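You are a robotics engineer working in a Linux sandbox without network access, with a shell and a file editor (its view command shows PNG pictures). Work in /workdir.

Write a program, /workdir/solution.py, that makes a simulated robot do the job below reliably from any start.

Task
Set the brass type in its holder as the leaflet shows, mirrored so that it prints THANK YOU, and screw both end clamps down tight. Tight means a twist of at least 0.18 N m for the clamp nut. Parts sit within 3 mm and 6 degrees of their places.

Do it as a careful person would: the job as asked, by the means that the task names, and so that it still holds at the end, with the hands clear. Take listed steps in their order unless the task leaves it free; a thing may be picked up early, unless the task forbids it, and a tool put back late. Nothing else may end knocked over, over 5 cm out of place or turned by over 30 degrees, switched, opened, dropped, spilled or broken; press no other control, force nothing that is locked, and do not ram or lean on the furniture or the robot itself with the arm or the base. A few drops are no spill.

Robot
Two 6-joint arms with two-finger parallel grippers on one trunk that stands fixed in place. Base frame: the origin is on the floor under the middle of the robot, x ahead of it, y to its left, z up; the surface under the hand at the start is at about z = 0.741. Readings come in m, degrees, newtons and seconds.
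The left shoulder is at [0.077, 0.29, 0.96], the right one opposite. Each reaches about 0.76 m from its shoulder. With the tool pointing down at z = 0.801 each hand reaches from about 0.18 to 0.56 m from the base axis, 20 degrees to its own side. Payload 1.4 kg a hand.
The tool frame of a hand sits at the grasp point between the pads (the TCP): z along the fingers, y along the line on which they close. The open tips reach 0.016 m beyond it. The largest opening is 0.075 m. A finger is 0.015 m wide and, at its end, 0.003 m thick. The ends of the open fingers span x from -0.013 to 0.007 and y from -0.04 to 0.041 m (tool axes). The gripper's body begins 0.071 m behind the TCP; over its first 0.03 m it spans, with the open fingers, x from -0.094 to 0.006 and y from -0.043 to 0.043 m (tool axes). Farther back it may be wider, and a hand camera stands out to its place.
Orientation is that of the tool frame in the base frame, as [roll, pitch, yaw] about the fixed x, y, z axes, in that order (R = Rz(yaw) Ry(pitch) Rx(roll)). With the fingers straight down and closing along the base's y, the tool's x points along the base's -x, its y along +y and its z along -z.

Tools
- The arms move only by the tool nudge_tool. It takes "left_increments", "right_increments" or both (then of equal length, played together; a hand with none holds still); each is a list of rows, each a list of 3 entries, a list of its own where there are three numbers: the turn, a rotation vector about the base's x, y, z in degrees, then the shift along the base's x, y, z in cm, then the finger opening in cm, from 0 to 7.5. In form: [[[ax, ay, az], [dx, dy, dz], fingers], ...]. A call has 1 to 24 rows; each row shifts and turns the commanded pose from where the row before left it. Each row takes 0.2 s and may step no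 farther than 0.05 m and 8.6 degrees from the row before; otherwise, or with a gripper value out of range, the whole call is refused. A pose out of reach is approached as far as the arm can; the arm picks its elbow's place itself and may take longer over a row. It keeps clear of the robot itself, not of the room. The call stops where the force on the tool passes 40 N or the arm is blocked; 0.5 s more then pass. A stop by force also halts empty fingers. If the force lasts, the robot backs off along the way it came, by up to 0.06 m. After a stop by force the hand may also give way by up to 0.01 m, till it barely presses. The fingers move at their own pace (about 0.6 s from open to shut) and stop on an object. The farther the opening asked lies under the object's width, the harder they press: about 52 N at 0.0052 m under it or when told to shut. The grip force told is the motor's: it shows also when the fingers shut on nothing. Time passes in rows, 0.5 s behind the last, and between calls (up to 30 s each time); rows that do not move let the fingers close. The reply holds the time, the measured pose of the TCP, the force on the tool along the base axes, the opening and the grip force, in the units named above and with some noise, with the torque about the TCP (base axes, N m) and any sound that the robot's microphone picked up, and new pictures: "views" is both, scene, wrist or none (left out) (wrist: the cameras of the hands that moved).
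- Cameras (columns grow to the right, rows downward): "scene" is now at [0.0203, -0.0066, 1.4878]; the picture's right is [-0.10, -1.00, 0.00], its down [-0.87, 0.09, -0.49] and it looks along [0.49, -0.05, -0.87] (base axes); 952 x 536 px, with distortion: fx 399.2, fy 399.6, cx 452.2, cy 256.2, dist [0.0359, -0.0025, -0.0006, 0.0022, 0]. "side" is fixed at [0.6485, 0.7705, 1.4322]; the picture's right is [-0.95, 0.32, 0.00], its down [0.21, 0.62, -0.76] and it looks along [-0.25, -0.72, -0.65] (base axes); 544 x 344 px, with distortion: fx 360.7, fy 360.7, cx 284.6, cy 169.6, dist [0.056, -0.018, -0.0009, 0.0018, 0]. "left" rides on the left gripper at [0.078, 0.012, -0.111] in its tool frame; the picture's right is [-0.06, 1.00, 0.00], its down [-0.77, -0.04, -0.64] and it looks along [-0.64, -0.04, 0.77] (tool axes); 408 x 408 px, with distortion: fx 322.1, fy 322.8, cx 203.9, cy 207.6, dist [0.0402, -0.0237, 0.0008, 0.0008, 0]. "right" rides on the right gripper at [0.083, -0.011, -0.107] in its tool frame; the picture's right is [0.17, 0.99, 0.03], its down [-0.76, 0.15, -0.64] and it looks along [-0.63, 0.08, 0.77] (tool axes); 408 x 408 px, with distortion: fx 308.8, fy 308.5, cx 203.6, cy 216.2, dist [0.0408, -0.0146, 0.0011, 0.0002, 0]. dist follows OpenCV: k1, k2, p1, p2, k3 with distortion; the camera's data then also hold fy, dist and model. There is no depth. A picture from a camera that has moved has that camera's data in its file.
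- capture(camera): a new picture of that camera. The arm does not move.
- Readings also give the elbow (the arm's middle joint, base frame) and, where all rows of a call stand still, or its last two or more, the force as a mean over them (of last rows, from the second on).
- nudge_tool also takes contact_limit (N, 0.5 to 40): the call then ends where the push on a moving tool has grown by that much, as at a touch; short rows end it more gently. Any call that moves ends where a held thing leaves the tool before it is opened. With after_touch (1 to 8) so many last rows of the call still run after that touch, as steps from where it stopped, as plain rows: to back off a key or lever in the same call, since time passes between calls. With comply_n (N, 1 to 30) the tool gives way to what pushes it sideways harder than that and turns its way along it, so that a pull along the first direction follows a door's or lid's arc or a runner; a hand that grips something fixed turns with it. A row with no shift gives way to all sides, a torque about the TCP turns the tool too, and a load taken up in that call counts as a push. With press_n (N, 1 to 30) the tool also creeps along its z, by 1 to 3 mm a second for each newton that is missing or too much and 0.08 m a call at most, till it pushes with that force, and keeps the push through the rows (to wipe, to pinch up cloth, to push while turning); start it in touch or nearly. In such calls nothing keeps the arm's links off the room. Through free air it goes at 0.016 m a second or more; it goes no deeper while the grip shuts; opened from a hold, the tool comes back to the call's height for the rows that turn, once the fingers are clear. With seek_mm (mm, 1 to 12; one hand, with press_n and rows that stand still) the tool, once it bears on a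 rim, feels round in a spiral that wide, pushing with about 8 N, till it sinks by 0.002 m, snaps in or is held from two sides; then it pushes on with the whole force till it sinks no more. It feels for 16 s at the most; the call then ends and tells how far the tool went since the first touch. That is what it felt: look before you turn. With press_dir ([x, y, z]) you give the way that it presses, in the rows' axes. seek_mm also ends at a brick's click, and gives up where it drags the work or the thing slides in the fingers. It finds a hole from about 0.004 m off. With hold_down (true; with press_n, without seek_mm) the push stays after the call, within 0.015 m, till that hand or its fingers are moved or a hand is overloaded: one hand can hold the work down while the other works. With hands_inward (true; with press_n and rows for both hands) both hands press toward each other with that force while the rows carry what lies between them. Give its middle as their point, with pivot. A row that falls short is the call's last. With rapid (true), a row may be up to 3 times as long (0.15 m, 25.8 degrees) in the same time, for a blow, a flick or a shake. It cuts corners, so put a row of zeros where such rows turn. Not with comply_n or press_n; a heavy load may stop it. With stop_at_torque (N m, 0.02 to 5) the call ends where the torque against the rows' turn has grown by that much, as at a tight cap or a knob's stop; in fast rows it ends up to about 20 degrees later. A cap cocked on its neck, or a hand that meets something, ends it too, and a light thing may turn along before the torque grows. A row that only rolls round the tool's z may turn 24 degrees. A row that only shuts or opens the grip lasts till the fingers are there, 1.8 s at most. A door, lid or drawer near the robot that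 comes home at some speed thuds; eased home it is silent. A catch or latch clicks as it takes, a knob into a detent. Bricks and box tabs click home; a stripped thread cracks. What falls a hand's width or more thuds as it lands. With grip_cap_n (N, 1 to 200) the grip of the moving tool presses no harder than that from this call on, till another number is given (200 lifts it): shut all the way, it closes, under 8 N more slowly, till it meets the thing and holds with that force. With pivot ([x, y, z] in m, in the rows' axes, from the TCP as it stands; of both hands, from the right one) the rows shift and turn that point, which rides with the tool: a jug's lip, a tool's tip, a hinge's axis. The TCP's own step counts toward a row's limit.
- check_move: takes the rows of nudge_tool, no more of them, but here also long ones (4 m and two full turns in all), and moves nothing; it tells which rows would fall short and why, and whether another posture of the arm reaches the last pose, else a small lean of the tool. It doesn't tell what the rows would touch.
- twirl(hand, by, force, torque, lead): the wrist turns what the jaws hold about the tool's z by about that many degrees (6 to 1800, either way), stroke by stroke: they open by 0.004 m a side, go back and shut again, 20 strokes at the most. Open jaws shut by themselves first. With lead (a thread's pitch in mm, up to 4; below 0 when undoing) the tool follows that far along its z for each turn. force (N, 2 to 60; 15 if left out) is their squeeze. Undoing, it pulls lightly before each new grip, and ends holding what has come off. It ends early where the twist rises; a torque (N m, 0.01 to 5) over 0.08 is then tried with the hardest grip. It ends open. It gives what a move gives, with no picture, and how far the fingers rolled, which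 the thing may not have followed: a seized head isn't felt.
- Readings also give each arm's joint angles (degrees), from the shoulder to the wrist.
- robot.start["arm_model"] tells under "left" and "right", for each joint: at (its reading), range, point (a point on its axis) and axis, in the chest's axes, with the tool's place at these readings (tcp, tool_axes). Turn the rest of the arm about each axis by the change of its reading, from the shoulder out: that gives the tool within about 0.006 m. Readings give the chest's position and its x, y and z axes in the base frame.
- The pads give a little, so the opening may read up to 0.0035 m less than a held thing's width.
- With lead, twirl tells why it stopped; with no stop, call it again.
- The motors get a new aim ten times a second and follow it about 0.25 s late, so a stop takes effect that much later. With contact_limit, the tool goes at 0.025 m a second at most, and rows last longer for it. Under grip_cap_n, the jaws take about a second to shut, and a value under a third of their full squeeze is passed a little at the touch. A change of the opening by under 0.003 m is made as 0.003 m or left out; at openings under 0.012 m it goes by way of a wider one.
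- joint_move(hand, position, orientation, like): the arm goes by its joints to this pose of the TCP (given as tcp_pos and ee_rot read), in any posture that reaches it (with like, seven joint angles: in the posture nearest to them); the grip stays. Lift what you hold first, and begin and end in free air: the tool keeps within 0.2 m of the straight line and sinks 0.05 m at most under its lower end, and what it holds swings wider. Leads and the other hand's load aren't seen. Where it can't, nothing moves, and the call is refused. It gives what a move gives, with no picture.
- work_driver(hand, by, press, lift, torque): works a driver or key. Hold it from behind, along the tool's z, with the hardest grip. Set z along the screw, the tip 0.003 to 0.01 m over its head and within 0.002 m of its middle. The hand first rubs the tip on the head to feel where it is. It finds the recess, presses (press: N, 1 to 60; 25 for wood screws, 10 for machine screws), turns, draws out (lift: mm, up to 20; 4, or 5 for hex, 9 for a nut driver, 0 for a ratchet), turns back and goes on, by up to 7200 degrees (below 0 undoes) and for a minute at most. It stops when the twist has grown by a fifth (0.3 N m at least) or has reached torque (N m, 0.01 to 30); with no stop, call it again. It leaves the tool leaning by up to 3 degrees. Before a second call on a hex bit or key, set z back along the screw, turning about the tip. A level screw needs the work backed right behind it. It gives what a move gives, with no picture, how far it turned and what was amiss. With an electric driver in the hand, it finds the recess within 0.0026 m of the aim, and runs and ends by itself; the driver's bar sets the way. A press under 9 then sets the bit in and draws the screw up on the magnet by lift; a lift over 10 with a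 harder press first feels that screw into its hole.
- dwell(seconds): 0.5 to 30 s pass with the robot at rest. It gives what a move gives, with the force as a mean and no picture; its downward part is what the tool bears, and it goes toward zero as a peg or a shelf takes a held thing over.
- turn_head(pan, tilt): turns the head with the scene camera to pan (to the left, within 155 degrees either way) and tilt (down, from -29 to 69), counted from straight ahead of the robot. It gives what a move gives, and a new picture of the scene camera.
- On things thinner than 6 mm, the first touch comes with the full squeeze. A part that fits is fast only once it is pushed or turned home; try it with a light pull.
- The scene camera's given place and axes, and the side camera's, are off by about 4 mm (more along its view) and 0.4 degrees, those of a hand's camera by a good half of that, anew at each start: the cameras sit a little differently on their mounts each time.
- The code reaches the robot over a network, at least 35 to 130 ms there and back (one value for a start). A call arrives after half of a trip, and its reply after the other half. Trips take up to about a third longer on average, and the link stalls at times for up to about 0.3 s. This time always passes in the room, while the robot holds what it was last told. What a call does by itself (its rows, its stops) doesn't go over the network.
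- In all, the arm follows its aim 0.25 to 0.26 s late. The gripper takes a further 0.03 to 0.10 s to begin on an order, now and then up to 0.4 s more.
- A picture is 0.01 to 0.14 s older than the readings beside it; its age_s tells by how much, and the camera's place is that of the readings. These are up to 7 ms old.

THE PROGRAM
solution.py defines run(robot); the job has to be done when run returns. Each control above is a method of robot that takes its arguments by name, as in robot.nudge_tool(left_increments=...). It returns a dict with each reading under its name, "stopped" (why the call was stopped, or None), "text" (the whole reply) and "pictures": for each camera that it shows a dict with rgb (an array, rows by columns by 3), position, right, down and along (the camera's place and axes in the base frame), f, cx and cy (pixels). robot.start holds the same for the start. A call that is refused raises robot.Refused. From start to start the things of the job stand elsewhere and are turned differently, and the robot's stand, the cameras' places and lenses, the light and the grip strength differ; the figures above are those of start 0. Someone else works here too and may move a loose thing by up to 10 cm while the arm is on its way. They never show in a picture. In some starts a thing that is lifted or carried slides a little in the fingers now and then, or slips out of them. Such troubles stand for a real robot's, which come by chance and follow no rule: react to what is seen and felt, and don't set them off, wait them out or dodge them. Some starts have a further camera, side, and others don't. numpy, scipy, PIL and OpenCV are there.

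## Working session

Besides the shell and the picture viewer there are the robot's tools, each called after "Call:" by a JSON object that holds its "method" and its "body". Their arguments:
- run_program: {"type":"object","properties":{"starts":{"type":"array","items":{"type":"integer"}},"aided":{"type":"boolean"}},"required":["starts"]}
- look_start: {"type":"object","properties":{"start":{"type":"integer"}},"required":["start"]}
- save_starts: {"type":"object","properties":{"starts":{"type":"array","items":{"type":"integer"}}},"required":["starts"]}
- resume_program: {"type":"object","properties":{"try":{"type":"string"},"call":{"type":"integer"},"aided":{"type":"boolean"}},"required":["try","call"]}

Start 0 reads:
t: 0.0
left_tcp_pos: [0.3063, 0.1303, 0.9661]
left_ee_rot: [-179.3, 0.0, 179.9]
left_force: [-0.3, -1.1, 0.2]
left_wrist_torque: [-0.03, 0.01, -0.03]
left_width: 0.075
left_finger_force: 0.1
left_joint angles: [30.0, 13.8, 0.0, 92.3, 73.6, 89.4, 29.9]
left_elbow: [0.132, 0.2581, 1.2159]
right_tcp_pos: [0.3416, -0.1971, 0.9651]
right_ee_rot: [179.4, -0.1, -179.9]
right_force: [0.4, -0.7, 0.1]
right_wrist_torque: [-0.01, -0.04, 0.03]
right_width: 0.075
right_finger_force: 0.0
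right_joint angles: [17.3, 15.1, 0.0, 90.8, 73.9, 89.4, 17.2]
right_elbow: [0.1448, -0.274, 1.2151]
chest position: [-0.0001, -0.0001, 0.96]
chest axes: [[1.0, -0.0001, 0.0], [0.0001, 1.0, 0.0], [0.0, 0.0, 1.0]]
head pan, tilt: [-5.7, 60.6]
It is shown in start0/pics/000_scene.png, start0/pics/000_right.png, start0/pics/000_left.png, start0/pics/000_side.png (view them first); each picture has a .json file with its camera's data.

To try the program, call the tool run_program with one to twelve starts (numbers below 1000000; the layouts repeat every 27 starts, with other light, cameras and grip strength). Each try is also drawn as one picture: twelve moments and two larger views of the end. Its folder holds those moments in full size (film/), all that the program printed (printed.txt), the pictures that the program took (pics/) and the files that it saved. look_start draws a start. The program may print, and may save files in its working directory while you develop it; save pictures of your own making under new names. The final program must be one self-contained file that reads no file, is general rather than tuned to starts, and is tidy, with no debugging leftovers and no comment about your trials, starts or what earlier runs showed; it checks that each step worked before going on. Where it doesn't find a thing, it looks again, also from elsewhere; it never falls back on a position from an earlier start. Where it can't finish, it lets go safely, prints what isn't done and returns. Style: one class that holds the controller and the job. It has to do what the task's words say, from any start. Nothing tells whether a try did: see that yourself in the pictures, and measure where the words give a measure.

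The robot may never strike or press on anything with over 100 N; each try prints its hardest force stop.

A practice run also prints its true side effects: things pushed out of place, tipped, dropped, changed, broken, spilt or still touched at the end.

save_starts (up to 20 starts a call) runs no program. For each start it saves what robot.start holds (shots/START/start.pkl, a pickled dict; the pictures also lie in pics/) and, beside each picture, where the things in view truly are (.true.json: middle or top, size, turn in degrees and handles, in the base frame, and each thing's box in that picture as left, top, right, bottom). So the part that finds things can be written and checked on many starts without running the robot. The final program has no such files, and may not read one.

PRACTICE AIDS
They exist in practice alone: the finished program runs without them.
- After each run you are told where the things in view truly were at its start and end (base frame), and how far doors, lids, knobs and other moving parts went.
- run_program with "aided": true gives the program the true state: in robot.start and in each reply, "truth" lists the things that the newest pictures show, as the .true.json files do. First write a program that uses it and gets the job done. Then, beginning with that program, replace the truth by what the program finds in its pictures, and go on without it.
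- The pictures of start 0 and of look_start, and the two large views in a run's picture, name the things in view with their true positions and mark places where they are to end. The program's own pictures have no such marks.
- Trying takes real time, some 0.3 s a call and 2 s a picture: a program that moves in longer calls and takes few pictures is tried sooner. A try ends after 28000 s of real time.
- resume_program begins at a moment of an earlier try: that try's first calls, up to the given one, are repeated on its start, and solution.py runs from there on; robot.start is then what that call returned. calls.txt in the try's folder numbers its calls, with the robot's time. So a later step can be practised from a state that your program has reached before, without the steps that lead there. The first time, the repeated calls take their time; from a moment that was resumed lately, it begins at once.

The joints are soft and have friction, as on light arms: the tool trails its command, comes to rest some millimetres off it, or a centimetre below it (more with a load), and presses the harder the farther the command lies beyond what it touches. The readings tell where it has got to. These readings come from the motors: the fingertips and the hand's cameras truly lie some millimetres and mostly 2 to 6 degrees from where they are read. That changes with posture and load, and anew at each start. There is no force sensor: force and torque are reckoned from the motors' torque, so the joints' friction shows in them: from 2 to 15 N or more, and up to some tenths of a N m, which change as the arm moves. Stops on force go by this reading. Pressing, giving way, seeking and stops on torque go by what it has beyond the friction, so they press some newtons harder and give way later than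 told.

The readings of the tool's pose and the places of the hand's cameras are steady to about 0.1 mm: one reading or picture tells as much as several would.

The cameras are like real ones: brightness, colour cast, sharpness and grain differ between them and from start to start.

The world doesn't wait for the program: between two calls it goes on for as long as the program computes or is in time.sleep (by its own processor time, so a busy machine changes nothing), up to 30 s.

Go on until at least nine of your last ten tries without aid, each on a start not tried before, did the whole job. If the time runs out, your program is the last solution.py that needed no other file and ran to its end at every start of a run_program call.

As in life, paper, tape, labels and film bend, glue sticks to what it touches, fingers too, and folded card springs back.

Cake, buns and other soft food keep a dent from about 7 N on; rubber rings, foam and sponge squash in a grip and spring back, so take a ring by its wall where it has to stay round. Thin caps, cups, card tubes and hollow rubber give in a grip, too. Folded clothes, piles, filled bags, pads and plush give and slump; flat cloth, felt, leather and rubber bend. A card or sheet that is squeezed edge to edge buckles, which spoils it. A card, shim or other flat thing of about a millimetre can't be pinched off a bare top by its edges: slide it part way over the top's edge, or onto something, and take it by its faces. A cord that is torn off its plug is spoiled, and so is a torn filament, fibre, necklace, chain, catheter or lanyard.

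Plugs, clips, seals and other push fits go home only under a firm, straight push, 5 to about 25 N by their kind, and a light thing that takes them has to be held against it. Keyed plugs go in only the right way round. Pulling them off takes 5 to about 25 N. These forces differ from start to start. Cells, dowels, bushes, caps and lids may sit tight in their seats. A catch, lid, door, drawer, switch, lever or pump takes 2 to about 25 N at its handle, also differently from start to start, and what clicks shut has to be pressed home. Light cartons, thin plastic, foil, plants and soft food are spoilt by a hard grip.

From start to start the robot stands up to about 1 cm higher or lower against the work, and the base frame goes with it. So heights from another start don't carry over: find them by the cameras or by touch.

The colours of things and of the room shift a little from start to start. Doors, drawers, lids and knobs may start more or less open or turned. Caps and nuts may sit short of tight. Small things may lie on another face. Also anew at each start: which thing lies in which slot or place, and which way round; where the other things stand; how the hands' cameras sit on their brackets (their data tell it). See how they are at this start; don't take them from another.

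```bash
cd /workdir; ls -laR . | head -50; cat start0/pics/*.json; nproc; free -g; python3 -c "import cv2, numpy, scipy; print(cv2.__version__, numpy.__version__, scipy.__version__)"
```

```text
.:
total 16
drwxr-xr-x  4 agent agent 4096 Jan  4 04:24 .
drwxr-xr-x 22 root  root  4096 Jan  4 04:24 ..
drwxr-xr-x  2 agent agent 4096 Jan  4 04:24 pics
drwxr-xr-x  3 agent agent 4096 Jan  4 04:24 start0

./pics:
total 8
drwxr-xr-x 2 agent agent 4096 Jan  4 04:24 .
drwxr-xr-x 4 agent agent 4096 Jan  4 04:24 ..

./start0:
total 12
drwxr-xr-x 3 agent agent 4096 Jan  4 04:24 .
drwxr-xr-x 4 agent agent 4096 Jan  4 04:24 ..
drwxr-xr-x 2 agent agent 4096 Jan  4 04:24 pics

./start0/pics:
total 1428
drwxr-xr-x 2 agent agent   4096 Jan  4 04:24 .
drwxr-xr-x 3 agent agent   4096 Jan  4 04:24 ..
-rw-r--r-- 1 agent agent    276 Jan  1  1970 000_left.json
-rw-r--r-- 1 agent agent 242289 Jan  1  1970 000_left.png
-rw-r--r-- 1 agent agent    278 Jan  1  1970 000_right.json
-rw-r--r-- 1 agent agent 210235 Jan  1  1970 000_right.png
-rw-r--r-- 1 agent agent    279 Jan  1  1970 000_scene.json
-rw-r--r-- 1 agent agent 638673 Jan  1  1970 000_scene.png
-rw-r--r-- 1 agent agent    275 Jan  1  1970 000_side.json
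-rw-r--r-- 1 agent agent 337968 Jan  1  1970 000_side.png
{"position": [0.2283, 0.144, 1.0767], "right": [0.059, 0.9981, -0.0153], "down": [0.7689, -0.0357, 0.6384], "along": [0.6367, -0.0495, -0.7696], "f": 322.1, "cx": 203.9, "cy": 207.6, "fy": 322.8, "dist": [0.0402, -0.0237, 0.0008, 0.0008, 0], "model": "radial", "age_s": 0.042}{"position": [0.2593, -0.2092, 1.0718], "right": [-0.1681, 0.9855, -0.0198], "down": [0.7596, 0.1422, 0.6347], "along": [0.6284, 0.0916, -0.7725], "f": 308.8, "cx": 203.6, "cy": 216.2, "fy": 308.5, "dist": [0.0408, -0.0146, 0.0011, 0.0002, 0], "model": "radial", "age_s": 0.046}{"position": [0.0203, -0.0066, 1.4878], "right": [-0.0992, -0.9951, 0.0], "down": [-0.8665, 0.0864, -0.4916], "along": [0.4892, -0.0488, -0.8708], "f": 399.2, "cx": 452.2, "cy": 256.2, "fy": 399.6, "dist": [0.0359, -0.0025, -0.0006, 0.0022, 0], "model": "radial", "age_s": 0.028}{"position": [0.6485, 0.7705, 1.4322], "right": [-0.9459, 0.3245, 0.0], "down": [0.2111, 0.6153, -0.7595], "along": [-0.2464, -0.7184, -0.6505], "f": 360.7, "cx": 284.6, "cy": 169.6, "fy": 360.7, "dist": [0.056, -0.018, -0.0009, 0.0018, 0], "model": "radial", "age_s": 0.033}2
               total        used        free      shared  buff/cache   available
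Mem:               3           0           3           0           0           3
Swap:              0           0           0
4.12.0 2.3.5 1.16.1
```

View /workdir/start0/pics/000_scene.png

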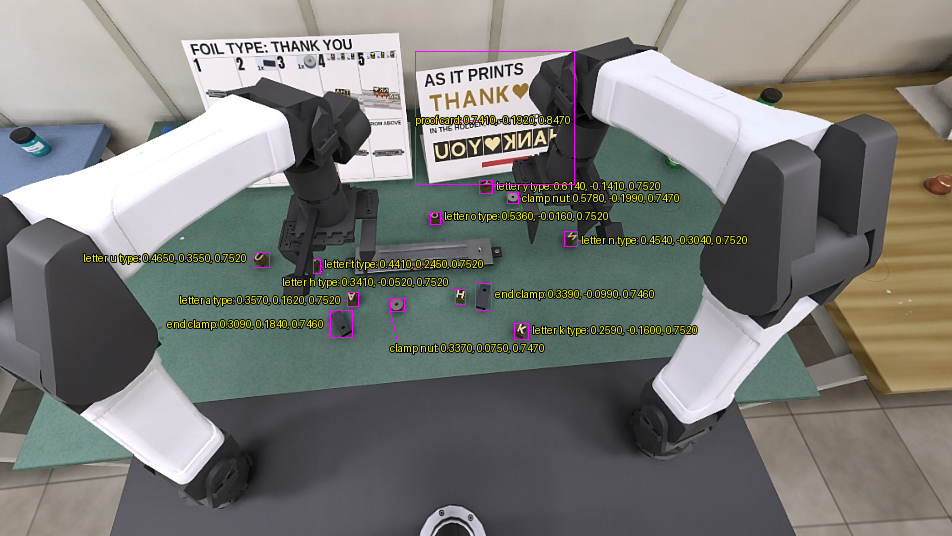

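View /workdir/start0/pics/000_right.png

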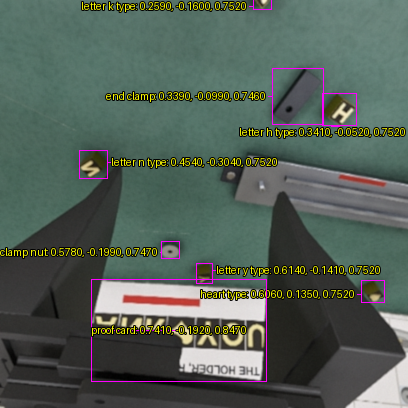

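View /workdir/start0/pics/000_left.png

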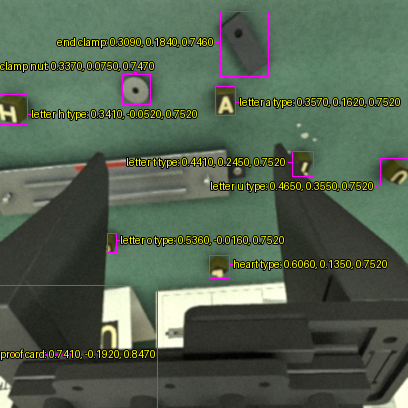

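View /workdir/start0/pics/000_side.png

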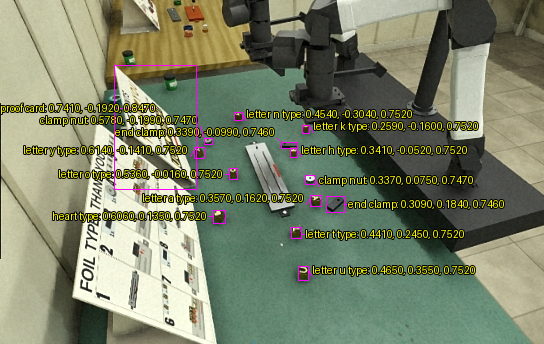

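Call:
{"method": "save_starts", "body": {"starts": [0,1,2,3,4,5,6,7,8,9,10,11,12,13,14,15,16,17,18,19]}}

```text
shots/0: start.pkl, pics/000_scene.true.json, pics/000_right.true.json, pics/000_left.true.json, pics/000_side.true.json
shots/1: start.pkl, pics/000_scene.true.json, pics/000_right.true.json, pics/000_left.true.json, pics/000_side.true.json
shots/2: start.pkl, pics/000_scene.true.json, pics/000_right.true.json, pics/000_left.true.json, pics/000_side.true.json
shots/3: start.pkl, pics/000_scene.true.json, pics/000_right.true.json, pics/000_left.true.json, pics/000_side.true.json
shots/4: start.pkl, pics/000_scene.true.json, pics/000_right.true.json, pics/000_left.true.json, pics/000_side.true.json
shots/5: start.pkl, pics/000_scene.true.json, pics/000_right.true.json, pics/000_left.true.json, pics/000_side.true.json
shots/6: start.pkl, pics/000_scene.true.json, pics/000_right.true.json, pics/000_left.true.json, pics/000_side.true.json
shots/7: start.pkl, pics/000_scene.true.json, pics/000_right.true.json, pics/000_left.true.json, pics/000_side.true.json
shots/8: start.pkl, pics/000_scene.true.json, pics/000_right.true.json, pics/000_left.true.json, pics/000_side.true.json
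shots/9: start.pkl, pics/000_scene.true.json, pics/000_right.true.json, pics/000_left.true.json, pics/000_side.true.json
shots/10: start.pkl, pics/000_scene.true.json, pics/000_right.true.json, pics/000_left.true.json, pics/000_side.true.json
shots/11: start.pkl, pics/000_scene.true.json, pics/000_right.true.json, pics/000_left.true.json, pics/000_side.true.json
shots/12: start.pkl, pics/000_scene.true.json, pics/000_right.true.json, pics/000_left.true.json, pics/000_side.true.json
shots/13: start.pkl, pics/000_scene.true.json, pics/000_right.true.json, pics/000_left.true.json, pics/000_side.true.json
shots/14: start.pkl, pics/000_scene.true.json, pics/000_right.true.json, pics/000_left.true.json, pics/000_side.true.json
shots/15: start.pkl, pics/000_scene.true.json, pics/000_right.true.json, pics/000_left.true.json, pics/000_side.true.json
shots/16: start.pkl, pics/000_scene.true.json, pics/000_right.true.json, pics/000_left.true.json, pics/000_side.true.json
shots/17: start.pkl, pics/000_scene.true.json, pics/000_right.true.json, pics/000_left.true.json, pics/000_side.true.json
shots/18: start.pkl, pics/000_scene.true.json, pics/000_right.true.json, pics/000_left.true.json, pics/000_side.true.json
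shots/19: start.pkl, pics/000_scene.true.json, pics/000_right.true.json, pics/000_left.true.json, pics/000_side.true.json
```

Call:
{"method": "look_start", "body": {"start": 1}}

```text
t: 0.0
left_tcp_pos: [0.2897, 0.1689, 1.0141]
left_ee_rot: [179.6, 0.3, 179.8]
left_force: [-0.1, 0.7, -0.6]
left_wrist_torque: [-0.01, 0.0, -0.02]
left_width: 0.0751
left_finger_force: 0.0
left_joint angles: [25.9, 7.1, 0.0, 89.2, 83.6, 90.5, 25.7]
left_elbow: [0.1081, 0.277, 1.2218]
right_tcp_pos: [0.3152, -0.1117, 0.9635]
right_ee_rot: [-180.0, 0.4, -179.7]
right_force: [-0.2, 0.1, -0.4]
right_wrist_torque: [-0.01, 0.04, -0.02]
right_width: 0.0751
right_finger_force: 0.0
right_joint angles: [32.3, 17.6, 0.0, 87.8, 74.2, 90.2, 32.0]
right_elbow: [0.1438, -0.2473, 1.212]
chest position: [-0.0001, -0.0, 0.96]
chest axes: [[1.0, 0.0001, 0.0], [-0.0001, 1.0, 0.0], [0.0, 0.0, 1.0]]
head pan, tilt: [9.3, 57.7]
pictures: runs/002_start1/pics/000_scene.png, runs/002_start1/pics/000_right.png, runs/002_start1/pics/000_left.png, runs/002_start1/pics/000_side.png
```

```bash
cd /workdir; cat shots/0/pics/000_scene.true.json; echo; cat shots/0/pics/000_side.true.json; echo; python3 -c "
import pickle
s=pickle.load(open('shots/0/start.pkl','rb'))
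for k,v in s.items():
    if k=='pictures':
        for c,p in v.items(): print(c,{a:(b if a!='rgb' else b.shape) for a,b in p.items()})
    else: print(k,':',v)
"
```

```text
{"time_s": 0.0, "things": [{"name": "letter t type", "centre": [0.441, 0.245, 0.752], "size": [0.016, 0.021, 0.023], "yaw": -104.0, "tilt": 0, "foot_top_z": [0.741, 0.764], "box": [313, 259, 320, 273]}, {"name": "letter h type", "centre": [0.341, -0.052, 0.752], "size": [0.017, 0.021, 0.023], "yaw": 72.0, "tilt": 0, "foot_top_z": [0.741, 0.764], "box": [455, 289, 465, 304]}, {"name": "letter a type", "centre": [0.357, 0.162, 0.752], "size": [0.018, 0.021, 0.023], "yaw": 87.0, "tilt": 0, "foot_top_z": [0.741, 0.764], "box": [347, 292, 358, 306]}, {"name": "letter n type", "centre": [0.454, -0.304, 0.752], "size": [0.018, 0.021, 0.023], "yaw": 43.0, "tilt": 0, "foot_top_z": [0.741, 0.764], "box": [564, 231, 577, 246]}, {"name": "letter k type", "centre": [0.259, -0.16, 0.752], "size": [0.016, 0.021, 0.023], "yaw": 57.0, "tilt": 0, "foot_top_z": [0.741, 0.764], "box": [514, 323, 528, 339]}, {"name": "heart type", "centre": [0.606, 0.135, 0.752], "size": [0.021, 0.021, 0.023], "yaw": -130.0, "tilt": 0, "foot_top_z": [0.741, 0.764]}, {"name": "letter y type", "centre": [0.614, -0.141, 0.752], "size": [0.018, 0.021, 0.023], "yaw": -157.0, "tilt": 0, "foot_top_z": [0.741, 0.764], "box": [479, 180, 492, 193]}, {"name": "letter o type", "centre": [0.536, -0.016, 0.752], "size": [0.019, 0.021, 0.023], "yaw": -7.0, "tilt": 0, "foot_top_z": [0.741, 0.764], "box": [430, 212, 440, 224]}, {"name": "letter u type", "centre": [0.465, 0.355, 0.752], "size": [0.017, 0.021, 0.023], "yaw": -119.0, "tilt": 0, "foot_top_z": [0.741, 0.764], "box": [253, 252, 269, 267]}, {"name": "end clamp", "centre": [0.339, -0.099, 0.746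], "size": [0.051, 0.021, 0.011], "yaw": -20.0, "tilt": 0, "foot_top_z": [0.741, 0.752], "box": [475, 283, 491, 310]}, {"name": "end clamp", "centre": [0.309, 0.184, 0.746], "size": [0.051, 0.021, 0.011], "yaw": -151.0, "tilt": 0, "foot_top_z": [0.741, 0.752], "box": [330, 310, 352, 337]}, {"name": "clamp nut", "centre": [0.578, -0.199, 0.747], "size": [0.026, 0.026, 0.012], "yaw": 157.0, "tilt": 0, "foot_top_z": [0.741, 0.753], "box": [507, 192, 518, 203]}, {"name": "clamp nut", "centre": [0.337, 0.075, 0.747], "size": [0.026, 0.026, 0.012], "yaw": -122.0, "tilt": 0, "foot_top_z": [0.741, 0.753], "box": [390, 298, 404, 311]}, {"name": "proof card", "centre": [0.741, -0.192, 0.847], "size": [0.38, 0.163, 0.213], "yaw": -85.0, "tilt": 0, "foot_top_z": [0.741, 0.954], "box": [415, 51, 574, 184]}]}
{"time_s": 0.0, "things": [{"name": "letter t type", "centre": [0.441, 0.245, 0.752], "size": [0.016, 0.021, 0.023], "yaw": -104.0, "tilt": 0, "foot_top_z": [0.741, 0.764], "box": [291, 227, 301, 238]}, {"name": "letter h type", "centre": [0.341, -0.052, 0.752], "size": [0.017, 0.021, 0.023], "yaw": 72.0, "tilt": 0, "foot_top_z": [0.741, 0.764], "box": [290, 148, 297, 157]}, {"name": "letter a type", "centre": [0.357, 0.162, 0.752], "size": [0.018, 0.021, 0.023], "yaw": 87.0, "tilt": 0, "foot_top_z": [0.741, 0.764], "box": [310, 195, 321, 206]}, {"name": "letter n type", "centre": [0.454, -0.304, 0.752], "size": [0.018, 0.021, 0.023], "yaw": 43.0, "tilt": 0, "foot_top_z": [0.741, 0.764], "box": [234, 112, 242, 120]}, {"name": "letter k type", "centre": [0.259, -0.16, 0.752], "size": [0.016, 0.021, 0.023], "yaw": 57.0, "tilt": 0, "foot_top_z": [0.741, 0.764], "box": [302, 125, 309, 133]}, {"name": "heart type", "centre": [0.606, 0.135, 0.752], "size": [0.021, 0.021, 0.023], "yaw":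 -130.0, "tilt": 0, "foot_top_z": [0.741, 0.764], "box": [213, 210, 225, 223]}, {"name": "letter y type", "centre": [0.614, -0.141, 0.752], "size": [0.018, 0.021, 0.023], "yaw": -157.0, "tilt": 0, "foot_top_z": [0.741, 0.764], "box": [194, 147, 204, 158]}, {"name": "letter o type", "centre": [0.536, -0.016, 0.752], "size": [0.019, 0.021, 0.023], "yaw": -7.0, "tilt": 0, "foot_top_z": [0.741, 0.764], "box": [229, 168, 237, 179]}, {"name": "letter u type", "centre": [0.465, 0.355, 0.752], "size": [0.017, 0.021, 0.023], "yaw": -119.0, "tilt": 0, "foot_top_z": [0.741, 0.764], "box": [298, 266, 308, 280]}, {"name": "end clamp", "centre": [0.339, -0.099, 0.746], "size": [0.051, 0.021, 0.011], "yaw": -20.0, "tilt": 0, "foot_top_z": [0.741, 0.752], "box": [281, 142, 297, 148]}, {"name": "end clamp", "centre": [0.309, 0.184, 0.746], "size": [0.051, 0.021, 0.011], "yaw": -151.0, "tilt": 0, "foot_top_z": [0.741, 0.752], "box": [326, 196, 344, 212]}, {"name": "clamp nut", "centre": [0.578, -0.199, 0.747], "size": [0.026, 0.026, 0.012], "yaw": 157.0, "tilt": 0, "foot_top_z": [0.741, 0.753], "box": [204, 138, 212, 144]}, {"name": "clamp nut", "centre": [0.337, 0.075, 0.747], "size": [0.026, 0.026, 0.012], "yaw": -122.0, "tilt": 0, "foot_top_z": [0.741, 0.753], "box": [305, 175, 315, 184]}, {"name": "proof card", "centre": [0.741, -0.192, 0.847], "size": [0.38, 0.163, 0.213], "yaw": -85.0, "tilt": 0, "foot_top_z": [0.741, 0.954], "box": [114, 65, 196, 189]}]}
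stopped : None
text : t: 0.0
left_tcp_pos: [0.3063, 0.1303, 0.9661]
left_ee_rot: [-179.3, 0.0, 179.9]
left_force: [-0.3, -1.1, 0.2]
left_wrist_torque: [-0.03, 0.01, -0.03]
left_width: 0.075
left_finger_force: 0.1
left_joint angles: [30.0, 13.8, 0.0, 92.3, 73.6, 89.4, 29.9]
left_elbow: [0.132, 0.2581, 1.2159]
right_tcp_pos: [0.3416, -0.1971, 0.9651]
right_ee_rot: [179.4, -0.1, -179.9]
right_force: [0.4, -0.7, 0.1]
right_wrist_torque: [-0.01, -0.04, 0.03]
right_width: 0.075
right_finger_force: 0.0
right_joint angles: [17.3, 15.1, 0.0, 90.8, 73.9, 89.4, 17.2]
right_elbow: [0.1448, -0.274, 1.2151]
chest position: [-0.0001, -0.0001, 0.96]
chest axes: [[1.0, -0.0001, 0.0], [0.0001, 1.0, 0.0], [0.0, 0.0, 1.0]]
head pan, tilt: [-5.7, 60.6]
t : 0.0
left_tcp_pos : [0.3063, 0.1303, 0.9661]
left_ee_rot : [-179.3, 0.0, 179.9]
left_force : [-0.3, -1.1, 0.2]
left_wrist_torque : [-0.03, 0.01, -0.03]
left_width : 0.075
left_finger_force : 0.1
left_joint angles : [30.0, 13.8, 0.0, 92.3, 73.6, 89.4, 29.9]
left_elbow : [0.132, 0.2581, 1.2159]
right_tcp_pos : [0.3416, -0.1971, 0.9651]
right_ee_rot : [179.4, -0.1, -179.9]
right_force : [0.4, -0.7, 0.1]
right_wrist_torque : [-0.01, -0.04, 0.03]
right_width : 0.075
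right_finger_force : 0.0
right_joint angles : [17.3, 15.1, 0.0, 90.8, 73.9, 89.4, 17.2]
right_elbow : [0.1448, -0.274, 1.2151]
chest position : [-0.0001, -0.0001, 0.96]
chest axes : [[1.0, -0.0001, 0.0], [0.0001, 1.0, 0.0], [0.0, 0.0, 1.0]]
head pan, tilt : [-5.7, 60.6]
scene {'position': array([ 0.0203, -0.0066,  1.4878]), 'right': array([-0.0992, -0.9951,  0.    ]), 'down': array([-0.8665,  0.0864, -0.4916]), 'along': array([ 0.4892, -0.0488, -0.8708]), 'f': 399.2, 'cx': 452.2, 'cy': 256.2, 'fy': 399.6, 'dist': array([ 0.0359, -0.0025, -0.0006,  0.0022,  0.    ]), 'model': 'radial', 'age_s': 0.028, 'rgb': (536, 952, 3)}
right {'position': array([ 0.2593, -0.2092,  1.0718]), 'right': array([-0.1681,  0.9855, -0.0198]), 'down': array([0.7596, 0.1422, 0.6347]), 'along': array([ 0.6284,  0.0916, -0.7725]), 'f': 308.8, 'cx': 203.6, 'cy': 216.2, 'fy': 308.5, 'dist': array([ 0.0408, -0.0146,  0.0011,  0.0002,  0.    ]), 'model': 'radial', 'age_s': 0.046, 'rgb': (408, 408, 3)}
left {'position': array([0.2283, 0.144 , 1.0767]), 'right': array([ 0.059 ,  0.9981, -0.0153]), 'down': array([ 0.7689, -0.0357,  0.6384]), 'along': array([ 0.6367, -0.0495, -0.7696]), 'f': 322.1, 'cx': 203.9, 'cy': 207.6, 'fy': 322.8, 'dist': array([ 0.0402, -0.0237,  0.0008,  0.0008,  0.    ]), 'model': 'radial', 'age_s': 0.042, 'rgb': (408, 408, 3)}
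side {'position': array([0.6485, 0.7705, 1.4322]), 'right': array([-0.9459,  0.3245,  0.    ]), 'down': array([ 0.2111,  0.6153, -0.7595]), 'along': array([-0.2464, -0.7184, -0.6505]), 'f': 360.7, 'cx': 284.6, 'cy': 169.6, 'fy': 360.7, 'dist': array([ 0.056 , -0.018 , -0.0009,  0.0018,  0.    ]), 'model': 'radial', 'age_s': 0.033, 'rgb': (344, 544, 3)}
arm_model : {'left': {'at': [30.04, 13.79, 0.0, 92.29, 73.56, 89.42, 29.94], 'range': [[-148.0, 173.0], [-88.0, 118.0], [0.0, 0.0], [2.0, 175.0], [-88.0, 88.0], [2.0, 178.0], [-118.0, 118.0]], 'point': [[0.06, 0.3, -0.0409], [0.0773, 0.29, 0.0], [0.0773, 0.29, 0.0], [0.1318, 0.2585, 0.2564], [0.3499, 0.1323, 0.2462], [0.3846, 0.1123, 0.1724], [0.3504, 0.1317, 0.1369]], 'axis': [[0.0, 0.0, -1.0], [0.5006, 0.8657, 0.0], [0.0, 0.0, 0.0], [0.5006, 0.8657, 0.0], [0.5006, 0.8657, 0.0], [0.8657, -0.5006, 0.0062], [-0.0003, 0.0119, 0.9999]], 'slides': [False, False, False, False, False, False, False], 'tcp': [0.3064, 0.1302, 0.0059], 'tool_axes': [[-1.0, 0.0017, -0.0004], [0.0017, 0.9999, -0.0119], [0.0003, -0.0119, -0.9999]]}, 'right': {'at': [17.29, 15.13, 0.0, 90.82, 73.93, 89.43, 17.22], 'range': [[-148.0, 173.0], [-88.0, 118.0], [0.0, 0.0], [2.0, 175.0], [-88.0, 88.0], [2.0, 178.0], [-118.0, 118.0]], 'point': [[0.06, -0.3, -0.0409], [0.0791, -0.294, 0.0], [0.0791, -0.294, 0.0], [0.1449, -0.2736, 0.2548], [0.3856, -0.1986, 0.2452], [0.4234, -0.1869, 0.1713], [0.3857, -0.1983, 0.1359]], 'axis': [[0.0, 0.0, 1.0], [-0.2972, 0.9548, 0.0], [0.0, 0.0, 0.0], [-0.2972, 0.9548, 0.0], [-0.2972, 0.9548, 0.0], [-0.9548, -0.2972, -0.0022], [-0.0009, 0.0102, -0.9999]], 'slides': [False, False, False, False, False, False, False], 'tcp': [0.3416, -0.197, 0.005], 'tool_axes': [[-1.0, -0.0013, 0.0009], [-0.0012, 0.9999, 0.0102], [-0.0009, 0.0102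, -0.9999]]}}
```

View /workdir/runs/002_start1/pics/000_scene.png

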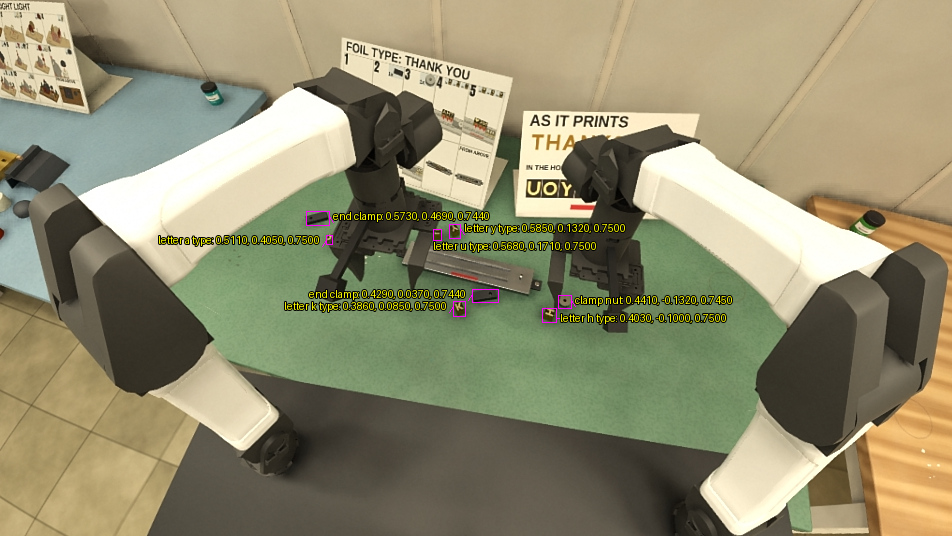

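```bash
cd /workdir; python3 - <<'E'
import json,glob,pickle
import numpy as np
for s in range(20):
    th={}
    for f in glob.glob(f'shots/{s}/pics/*.true.json'):
        for t in json.load(open(f))['things']:
            th[(t['name'],tuple(t['centre']))]=t
    st=pickle.load(open(f'shots/{s}/start.pkl','rb'))
    print(s,len(th),st['head pan, tilt'], st['left_tcp_pos'],st['right_tcp_pos'], [c for c in ('scene','side','left','right') if c in st], st['scene']['rgb'].shape, st['scene']['f'], st['left']['rgb'].shape, st['left']['f'], st['right']['f'])
    print('   ',' '.join(f"{k[0].replace('letter ','').replace(' type','')}({k[1][0]:.2f},{k[1][1]:.2f},{k[1][2]:.3f})t{t['tilt']}" for k,t in sorted(th.items())))
E
```

```text
Traceback (most recent call last):
  File "<stdin>", line 9, in <module>
KeyError: 'scene'
```

```bash
cd /workdir; python3 - <<'E'
import cv2, numpy as np
ims=[cv2.imread(f'shots/{s}/pics/000_scene.png') for s in range(2,14)]
ims=[cv2.resize(i,(634,357),interpolation=cv2.INTER_AREA) for i in ims]
M=np.vstack([np.hstack(ims[i*3:i*3+3]) for i in range(4)])
cv2.imwrite('/tmp/m.png',M)
E
```

```text
(no output)
```

View /tmp/m.png

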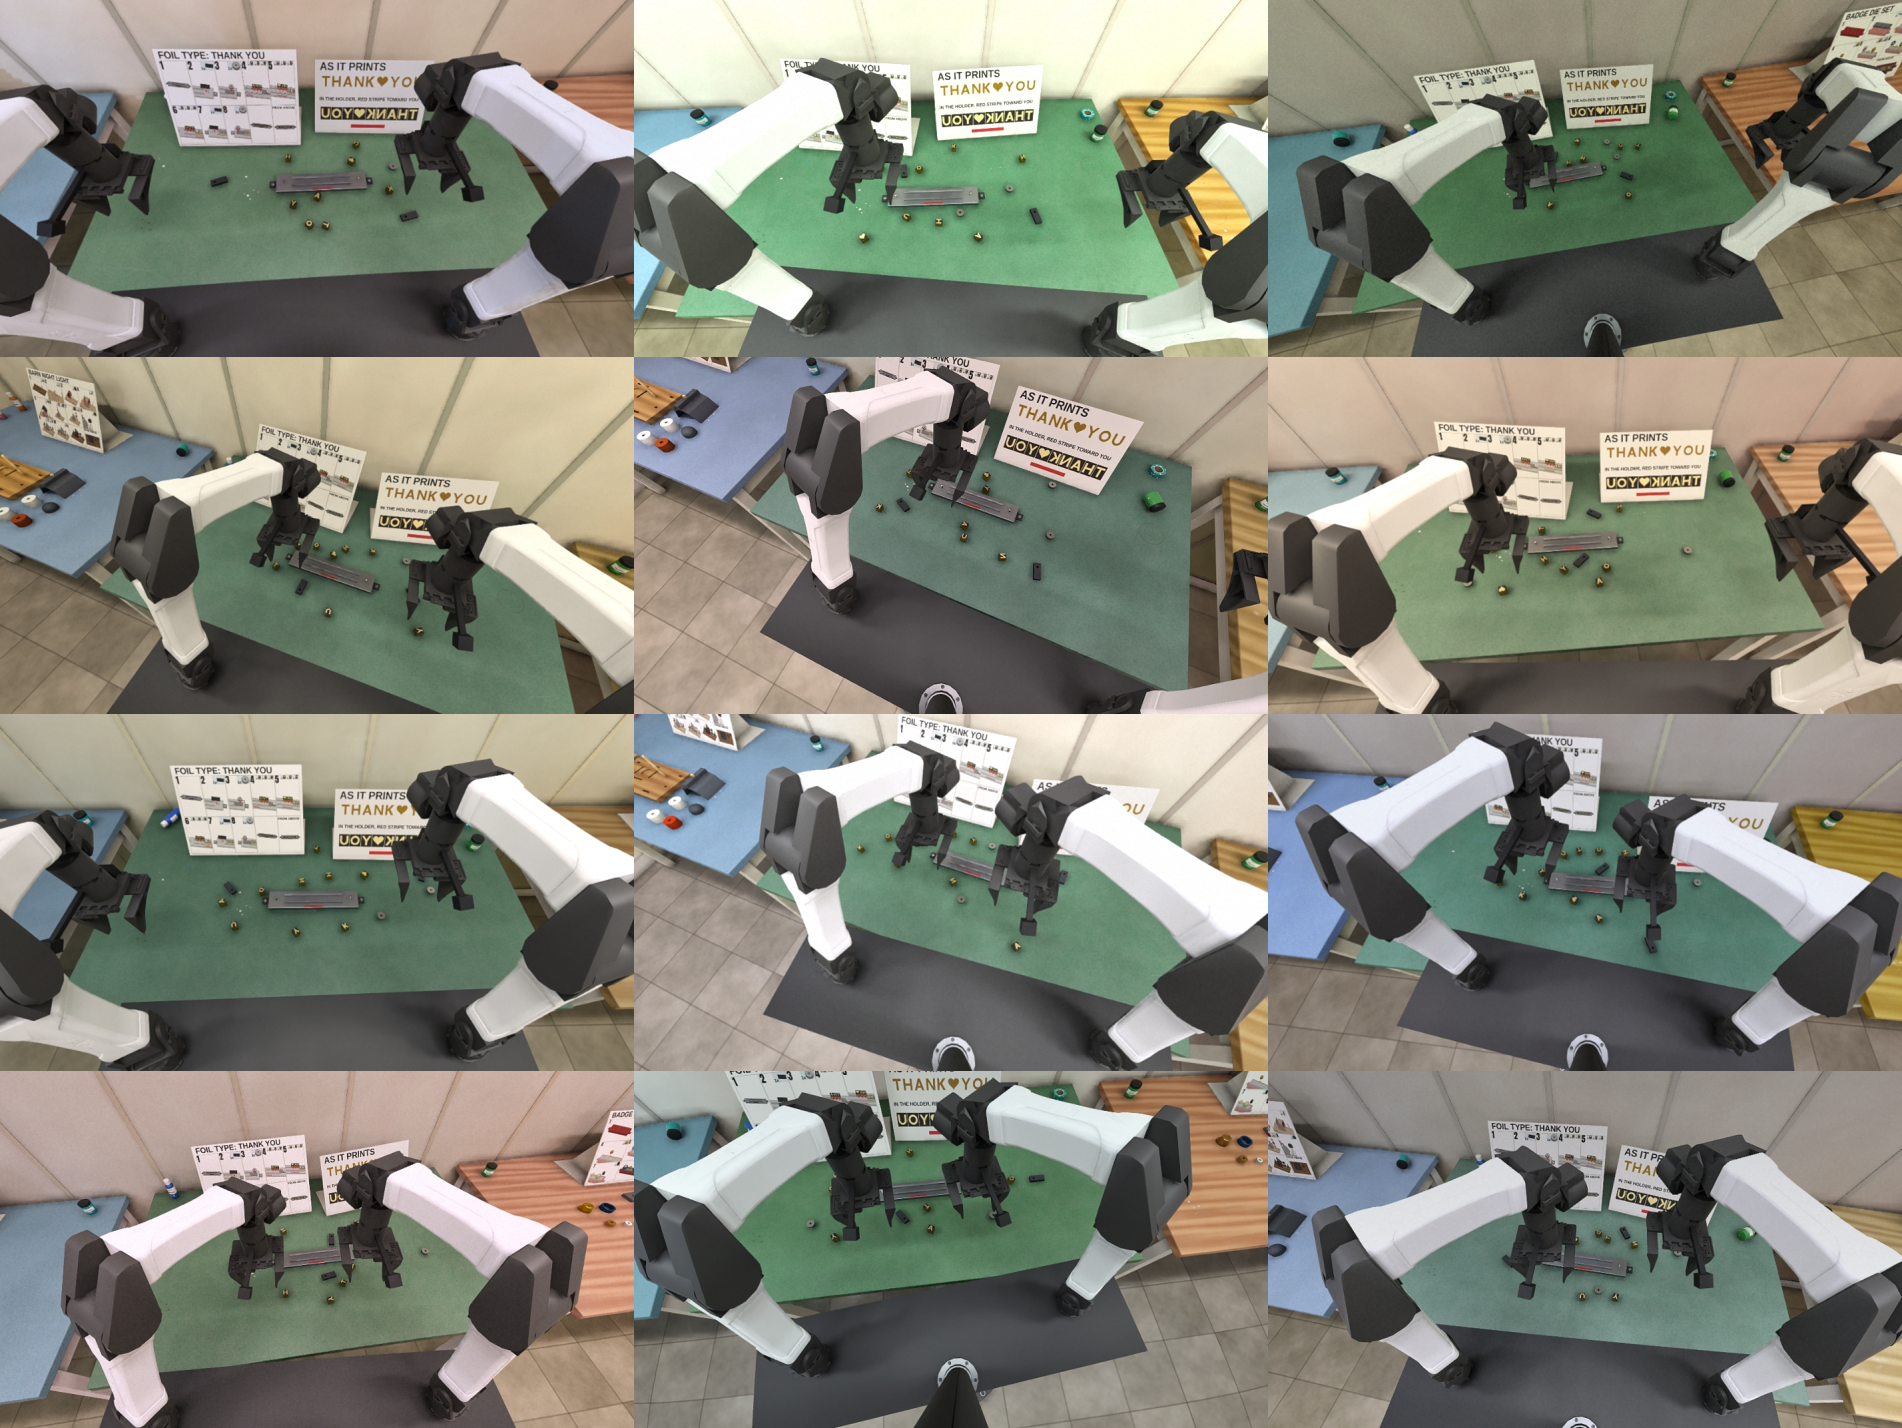

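```bash
cd /workdir; python3 - <<'E'
import json,glob,pickle
import numpy as np
for s in range(20):
    th={}
    for f in glob.glob(f'shots/{s}/pics/*.true.json'):
        for t in json.load(open(f))['things']:
            th[(t['name'],tuple(t['centre']))]=t
    st=pickle.load(open(f'shots/{s}/start.pkl','rb')); P=st['pictures']
    print(s,len(th),st['head pan, tilt'], st['left_tcp_pos'],st['right_tcp_pos'], 'side' in P, P['scene']['rgb'].shape, P['scene']['f'], P['left']['rgb'].shape, P['left']['f'], P['right']['f'],P['scene']['position'])
    print('   ',' '.join(f"{k[0].replace('letter ','').replace(' type','').replace('clamp nut','N').replace('end clamp','C')}({k[1][0]:.2f},{k[1][1]:.2f})"+(f"t{t['tilt']}" if t['tilt'] else '') for k,t in sorted(th.items())), min(t['foot_top_z'][0] for t in th.values()))
E
```

```text
0 14 [-5.7, 60.6] [0.3063, 0.1303, 0.9661] [0.3416, -0.1971, 0.9651] True (536, 952, 3) 399.2 (408, 408, 3) 322.1 308.8 [ 0.0203 -0.0066  1.4878]
    N(0.34,0.07) N(0.58,-0.20) C(0.31,0.18) C(0.34,-0.10) heart(0.61,0.14) a(0.36,0.16) h(0.34,-0.05) k(0.26,-0.16) n(0.45,-0.30) o(0.54,-0.02) t(0.44,0.24) u(0.47,0.35) y(0.61,-0.14) proof card(0.74,-0.19) 0.741
1 13 [9.3, 57.7] [0.2897, 0.1689, 1.0141] [0.3152, -0.1117, 0.9635] True (536, 952, 3) 394.0 (408, 408, 3) 339.6 312.1 [0.023  0.0113 1.4912]
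    N(0.44,-0.13) N(0.54,-0.25) C(0.43,0.04) C(0.57,0.47) heart(0.58,-0.15) a(0.51,0.41) h(0.40,-0.10) k(0.39,0.09) n(0.54,0.34) o(0.65,0.22) t(0.52,-0.17) u(0.57,0.17) y(0.58,0.13) 0.739
2 13 [-3.5, 59.0] [0.3041, 0.3884, 0.9641] [0.3047, -0.2507, 0.991] True (536, 952, 3) 404.0 (408, 408, 3) 276.5 270.9 [ 0.0223 -0.0041  1.4897]
    N(0.53,-0.28) N(0.61,-0.40) C(0.35,-0.30) C(0.51,0.29) heart(0.56,-0.15) a(0.42,-0.03) h(0.58,0.07) k(0.44,-0.25) n(0.61,-0.33) o(0.34,0.00) t(0.33,-0.04) u(0.62,-0.17) y(0.40,0.05) 0.741
3 13 [4.3, 57.8] [0.2808, 0.1833, 1.0097] [0.2977, -0.4038, 0.9571] True (536, 952, 3) 397.6 (408, 408, 3) 323.2 265.0 [0.0236 0.0052 1.4911]
    N(0.39,0.00) N(0.49,-0.15) C(0.40,-0.23) C(0.54,0.21) heart(0.29,0.28) a(0.32,-0.06) h(0.35,0.06) k(0.65,0.04) n(0.62,-0.20) o(0.55,0.15) t(0.40,0.42) u(0.36,0.17) y(0.54,0.29) 0.735
4 13 [-9.0, 61.1] [0.3127, 0.1216, 0.9554] [0.298, -0.5509, 0.9547] True (536, 952, 3) 324.8 (408, 408, 3) 340.4 263.8 [ 0.0192 -0.0103  1.4872]
    N(0.54,-0.16) N(0.62,-0.14) C(0.44,-0.18) C(0.58,0.10) heart(0.64,-0.01) a(0.36,0.13) h(0.53,0.04) k(0.52,0.24) n(0.54,-0.02) o(0.35,-0.17) t(0.57,-0.26) u(0.58,-0.19) y(0.57,0.21) 0.731
5 13 [19.5, 51.6] [0.3392, 0.2009, 0.968] [0.3015, -0.14, 0.9678] True (536, 952, 3) 382.5 (408, 408, 3) 294.4 306.5 [0.0259 0.0254 1.4991]
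    N(0.56,-0.27) N(0.60,-0.13) C(0.39,0.18) C(0.48,-0.16) heart(0.54,0.12) a(0.62,0.33) h(0.58,0.09) k(0.60,-0.01) n(0.54,0.25) o(0.55,0.19) t(0.43,0.29) u(0.33,0.07) y(0.36,-0.19) 0.744
6 13 [23.6, 63.6] [0.3531, 0.1802, 0.9591] [0.3495, -0.4889, 0.9562] True (536, 952, 3) 400.3 (408, 408, 3) 273.5 275.5 [0.0117 0.0252 1.4844]
    N(0.50,-0.14) N(0.70,-0.10) C(0.37,-0.13) C(0.42,0.34) heart(0.64,0.12) a(0.42,0.12) h(0.65,0.34) k(0.37,0.40) n(0.37,-0.02) o(0.56,0.34) t(0.54,0.37) u(0.38,0.11) y(0.58,0.11) 0.734
7 13 [0.0, 53.8] [0.335, 0.2095, 0.9588] [0.2919, -0.4165, 0.9949] True (536, 952, 3) 421.4 (408, 408, 3) 299.8 299.4 [ 2.8000e-02 -1.0000e-04  1.4961e+00]
    N(0.41,0.38) N(0.52,-0.29) C(0.49,0.05) C(0.68,0.01) heart(0.38,0.27) a(0.41,-0.01) h(0.48,0.16) k(0.57,0.25) n(0.70,-0.09) o(0.46,-0.03) t(0.60,0.18) u(0.53,0.33) y(0.45,0.10) 0.735
8 14 [-1.8, 56.1] [0.2923, 0.4152, 0.9636] [0.3207, -0.2289, 1.014] True (536, 952, 3) 399.0 (408, 408, 3) 301.3 287.9 [ 0.0255 -0.0023  1.4932]
    N(0.41,-0.21) N(0.50,-0.39) C(0.54,0.28) C(0.57,-0.38) heart(0.57,-0.18) a(0.48,0.29) h(0.57,-0.06) k(0.38,-0.10) n(0.55,0.04) o(0.52,0.17) t(0.69,-0.02) u(0.39,0.24) y(0.37,0.05) proof card(0.72,-0.27) 0.741
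9 13 [15.7, 61.7] [0.3483, 0.185, 0.9548] [0.2677, -0.054, 1.0028] True (536, 952, 3) 384.1 (408, 408, 3) 323.9 324.6 [0.0169 0.0177 1.4865]
    N(0.37,0.09) N(0.61,0.03) C(0.55,-0.23) C(0.56,0.29) heart(0.65,0.29) a(0.27,-0.11) h(0.45,0.34) k(0.47,0.49) n(0.43,0.13) o(0.55,0.41) t(0.63,0.18) u(0.56,-0.10) y(0.62,0.10) 0.731
10 14 [12.1, 62.9] [0.2756, 0.1906, 1.0277] [0.2666, -0.0592, 0.9706] True (536, 952, 3) 374.0 (408, 408, 3) 308.6 320.8 [0.0165 0.0133 1.4852]
    N(0.51,-0.27) N(0.56,0.44) C(0.27,-0.13) C(0.50,0.06) heart(0.36,0.13) a(0.31,0.04) h(0.58,-0.01) k(0.34,0.30) n(0.38,0.39) o(0.57,0.09) t(0.56,0.16) u(0.53,0.21) y(0.44,0.26) proof card(0.64,-0.24) 0.747
11 13 [-4.4, 53.2] [0.3232, 0.09, 0.9568] [0.2962, -0.1537, 1.0077] True (536, 952, 3) 368.3 (408, 408, 3) 304.8 283.1 [ 0.0285 -0.0057  1.497 ]
    N(0.54,-0.48) N(0.54,0.24) C(0.46,-0.11) C(0.62,-0.14) heart(0.55,0.13) a(0.48,-0.19) h(0.40,0.05) k(0.63,0.08) n(0.67,0.05) o(0.58,-0.30) t(0.42,-0.15) u(0.69,-0.25) y(0.36,-0.10) 0.732
12 13 [-12.2, 68.3] [0.312, 0.1157, 0.9621] [0.3026, -0.1303, 0.9613] True (536, 952, 3) 382.1 (408, 408, 3) 308.9 287.9 [ 0.0096 -0.0121  1.4794]
    N(0.39,-0.21) N(0.49,0.37) C(0.45,0.08) C(0.51,-0.40) heart(0.65,0.15) a(0.38,-0.00) h(0.71,0.02) k(0.56,-0.17) n(0.65,0.28) o(0.51,-0.30) t(0.47,-0.00) u(0.60,0.30) y(0.42,0.30) 0.737
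13 13 [5.9, 59.8] [0.2544, 0.0984, 1.0025] [0.2923, -0.1613, 1.0214] True (536, 952, 3) 370.4 (408, 408, 3) 294.7 333.8 [0.0212 0.0069 1.4887]
    N(0.35,-0.02) N(0.52,-0.29) C(0.43,0.30) C(0.59,-0.10) heart(0.53,0.08) a(0.59,-0.29) h(0.58,0.22) k(0.56,0.14) n(0.54,-0.14) o(0.57,-0.00) t(0.55,-0.04) u(0.32,0.03) y(0.33,-0.07) 0.732
14 13 [16.6, 53.5] [0.2802, 0.439, 0.9669] [0.3012, -0.1422, 0.9679] True (536, 952, 3) 406.0 (408, 408, 3) 262.9 266.9 [0.0253 0.0212 1.4964]
    N(0.32,0.14) N(0.42,-0.30) C(0.43,-0.24) C(0.52,0.17) heart(0.39,0.03) a(0.54,-0.06) h(0.33,-0.00) k(0.55,0.06) n(0.60,0.10) o(0.46,0.37) t(0.64,0.34) u(0.32,-0.07) y(0.59,-0.35) 0.744
15 14 [11.9, 61.1] [0.3212, 0.2275, 0.9629] [0.2685, -0.0521, 0.9938] True (536, 952, 3) 376.9 (408, 408, 3) 296.3 310.6 [0.0185 0.0136 1.4872]
    N(0.32,-0.18) N(0.51,-0.03) C(0.36,0.10) C(0.49,0.26) heart(0.57,0.04) leaflet(0.75,0.28) a(0.57,0.32) h(0.53,-0.26) k(0.50,0.06) n(0.60,0.07) o(0.45,-0.17) t(0.50,0.36) u(0.38,-0.05) y(0.52,0.14) 0.74
16 14 [2.0, 61.5] [0.2828, 0.4314, 1.0023] [0.3298, -0.2159, 0.9642] True (536, 952, 3) 419.1 (408, 408, 3) 322.6 296.0 [0.0195 0.0024 1.4868]
    N(0.35,-0.09) N(0.46,-0.33) C(0.30,0.14) C(0.51,-0.41) heart(0.32,-0.27) a(0.37,0.11) h(0.45,0.20) k(0.53,-0.06) n(0.59,-0.19) o(0.35,-0.05) t(0.53,0.34) u(0.37,0.04) y(0.54,0.17) proof card(0.75,-0.24) 0.74
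17 13 [18.8, 60.0] [0.2813, 0.1787, 1.007] [0.3116, -0.1175, 0.9975] True (536, 952, 3) 407.7 (408, 408, 3) 267.2 282.4 [0.0176 0.0216 1.4885]
    N(0.33,0.13) N(0.43,0.07) C(0.55,-0.18) C(0.69,-0.12) heart(0.61,-0.06) a(0.42,-0.01) h(0.44,0.41) k(0.63,-0.10) n(0.36,0.24) o(0.47,-0.13) t(0.59,-0.01) u(0.62,0.39) y(0.42,0.13) 0.732
18 13 [-5.2, 59.2] [0.3039, 0.1388, 0.9692] [0.3092, -0.1273, 0.9965] True (536, 952, 3) 465.7 (408, 408, 3) 339.5 310.2 [ 0.022  -0.0062  1.4894]
    N(0.39,0.23) N(0.40,-0.33) C(0.35,-0.31) C(0.53,-0.04) heart(0.52,0.05) a(0.36,0.03) h(0.37,0.30) k(0.32,0.07) n(0.56,0.23) o(0.33,0.12) t(0.49,-0.28) u(0.37,-0.19) y(0.64,0.02) 0.745
19 13 [-1.9, 58.3] [0.3129, 0.1217, 0.9721] [0.2507, -0.1118, 1.0241] True (536, 952, 3) 355.1 (408, 408, 3) 301.5 302.2 [ 0.0232 -0.0023  1.4905]
    N(0.44,-0.07) N(0.55,0.13) C(0.36,-0.14) C(0.62,0.40) heart(0.39,0.14) a(0.52,0.33) h(0.57,0.42) k(0.62,-0.06) n(0.41,0.33) o(0.61,0.01) t(0.52,-0.19) u(0.54,-0.10) y(0.41,0.03) 0.747
```

Call:
{"method": "save_starts", "body": {"starts": [20,21,22,23,24,25,26]}}

```text
shots/20: start.pkl, pics/000_scene.true.json, pics/000_right.true.json, pics/000_left.true.json, pics/000_side.true.json
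shots/21: start.pkl, pics/000_scene.true.json, pics/000_right.true.json, pics/000_left.true.json, pics/000_side.true.json
shots/22: start.pkl, pics/000_scene.true.json, pics/000_right.true.json, pics/000_left.true.json, pics/000_side.true.json
shots/23: start.pkl, pics/000_scene.true.json, pics/000_right.true.json, pics/000_left.true.json, pics/000_side.true.json
shots/24: start.pkl, pics/000_scene.true.json, pics/000_right.true.json, pics/000_left.true.json, pics/000_side.true.json
shots/25: start.pkl, pics/000_scene.true.json, pics/000_right.true.json, pics/000_left.true.json, pics/000_side.true.json
shots/26: start.pkl, pics/000_scene.true.json, pics/000_right.true.json, pics/000_left.true.json, pics/000_side.true.json
```

```bash
mkdir -p /workdir/dev; cd /workdir; cat > solution.py <<'E'
import numpy as np
from scipy.spatial.transform import Rotation as Rot

def rpy(R): return Rot.from_matrix(R).as_euler('xyz',degrees=True).tolist()
DOWN=np.diag([-1.,1,-1])
def ori(yaw,pitch): return Rot.from_euler('z',yaw,degrees=True).as_matrix()@Rot.from_euler('y',-pitch,degrees=True).as_matrix()@DOWN
def run(robot):
    def jm(h,p,R):
        try:
            r=robot.joint_move(hand=h,position=list(p),orientation=rpy(R))
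            print(h,p,np.round(rpy(R),1),'->',r[h+'_tcp_pos'],r[h+'_ee_rot'],r[h+'_joint angles'],r['t'],r['stopped'])
            return r
        except robot.Refused as e:
            print('refused',e)
    r=jm('right',[0.25,-0.45,1.0],ori(-20,0)); print(r['text'])
    jm('left',[0.25,0.45,1.0],ori(20,0))
    r=robot.capture(camera='scene'); print(r['text'], r.keys())
    for p in ([0.62,0.28,0.98],[0.62,0.17,0.98],[0.62,0.06,0.98],[0.60,0.28,0.88],[0.60,0.17,0.88],[0.60,0.06,0.88]):
        jm('left',p,ori(0,45))
        robot.capture(camera='left')
    for p in ([0.45,0.12,0.85],[0.45,0.04,0.85],[0.45,-0.04,0.85],[0.45,0.12,0.80],[0.45,0.04,0.80],[0.45,-0.04,0.80]):
        jm('left',p,ori(0,0))
        robot.capture(camera='left')
    r=robot.nudge_tool(left_increments=[[[0,0,0],[0,0,2],7.5]]); print(r['text'])
    r=robot.nudge_tool(left_increments=[[[0,0,0],[0,0,0],7.5]]); print(r['text'])
    r=robot.check_move(left_increments=[[[0,0,0],[30,0,0],7.5]]); print(r)
E
```

```text
(no output)
```

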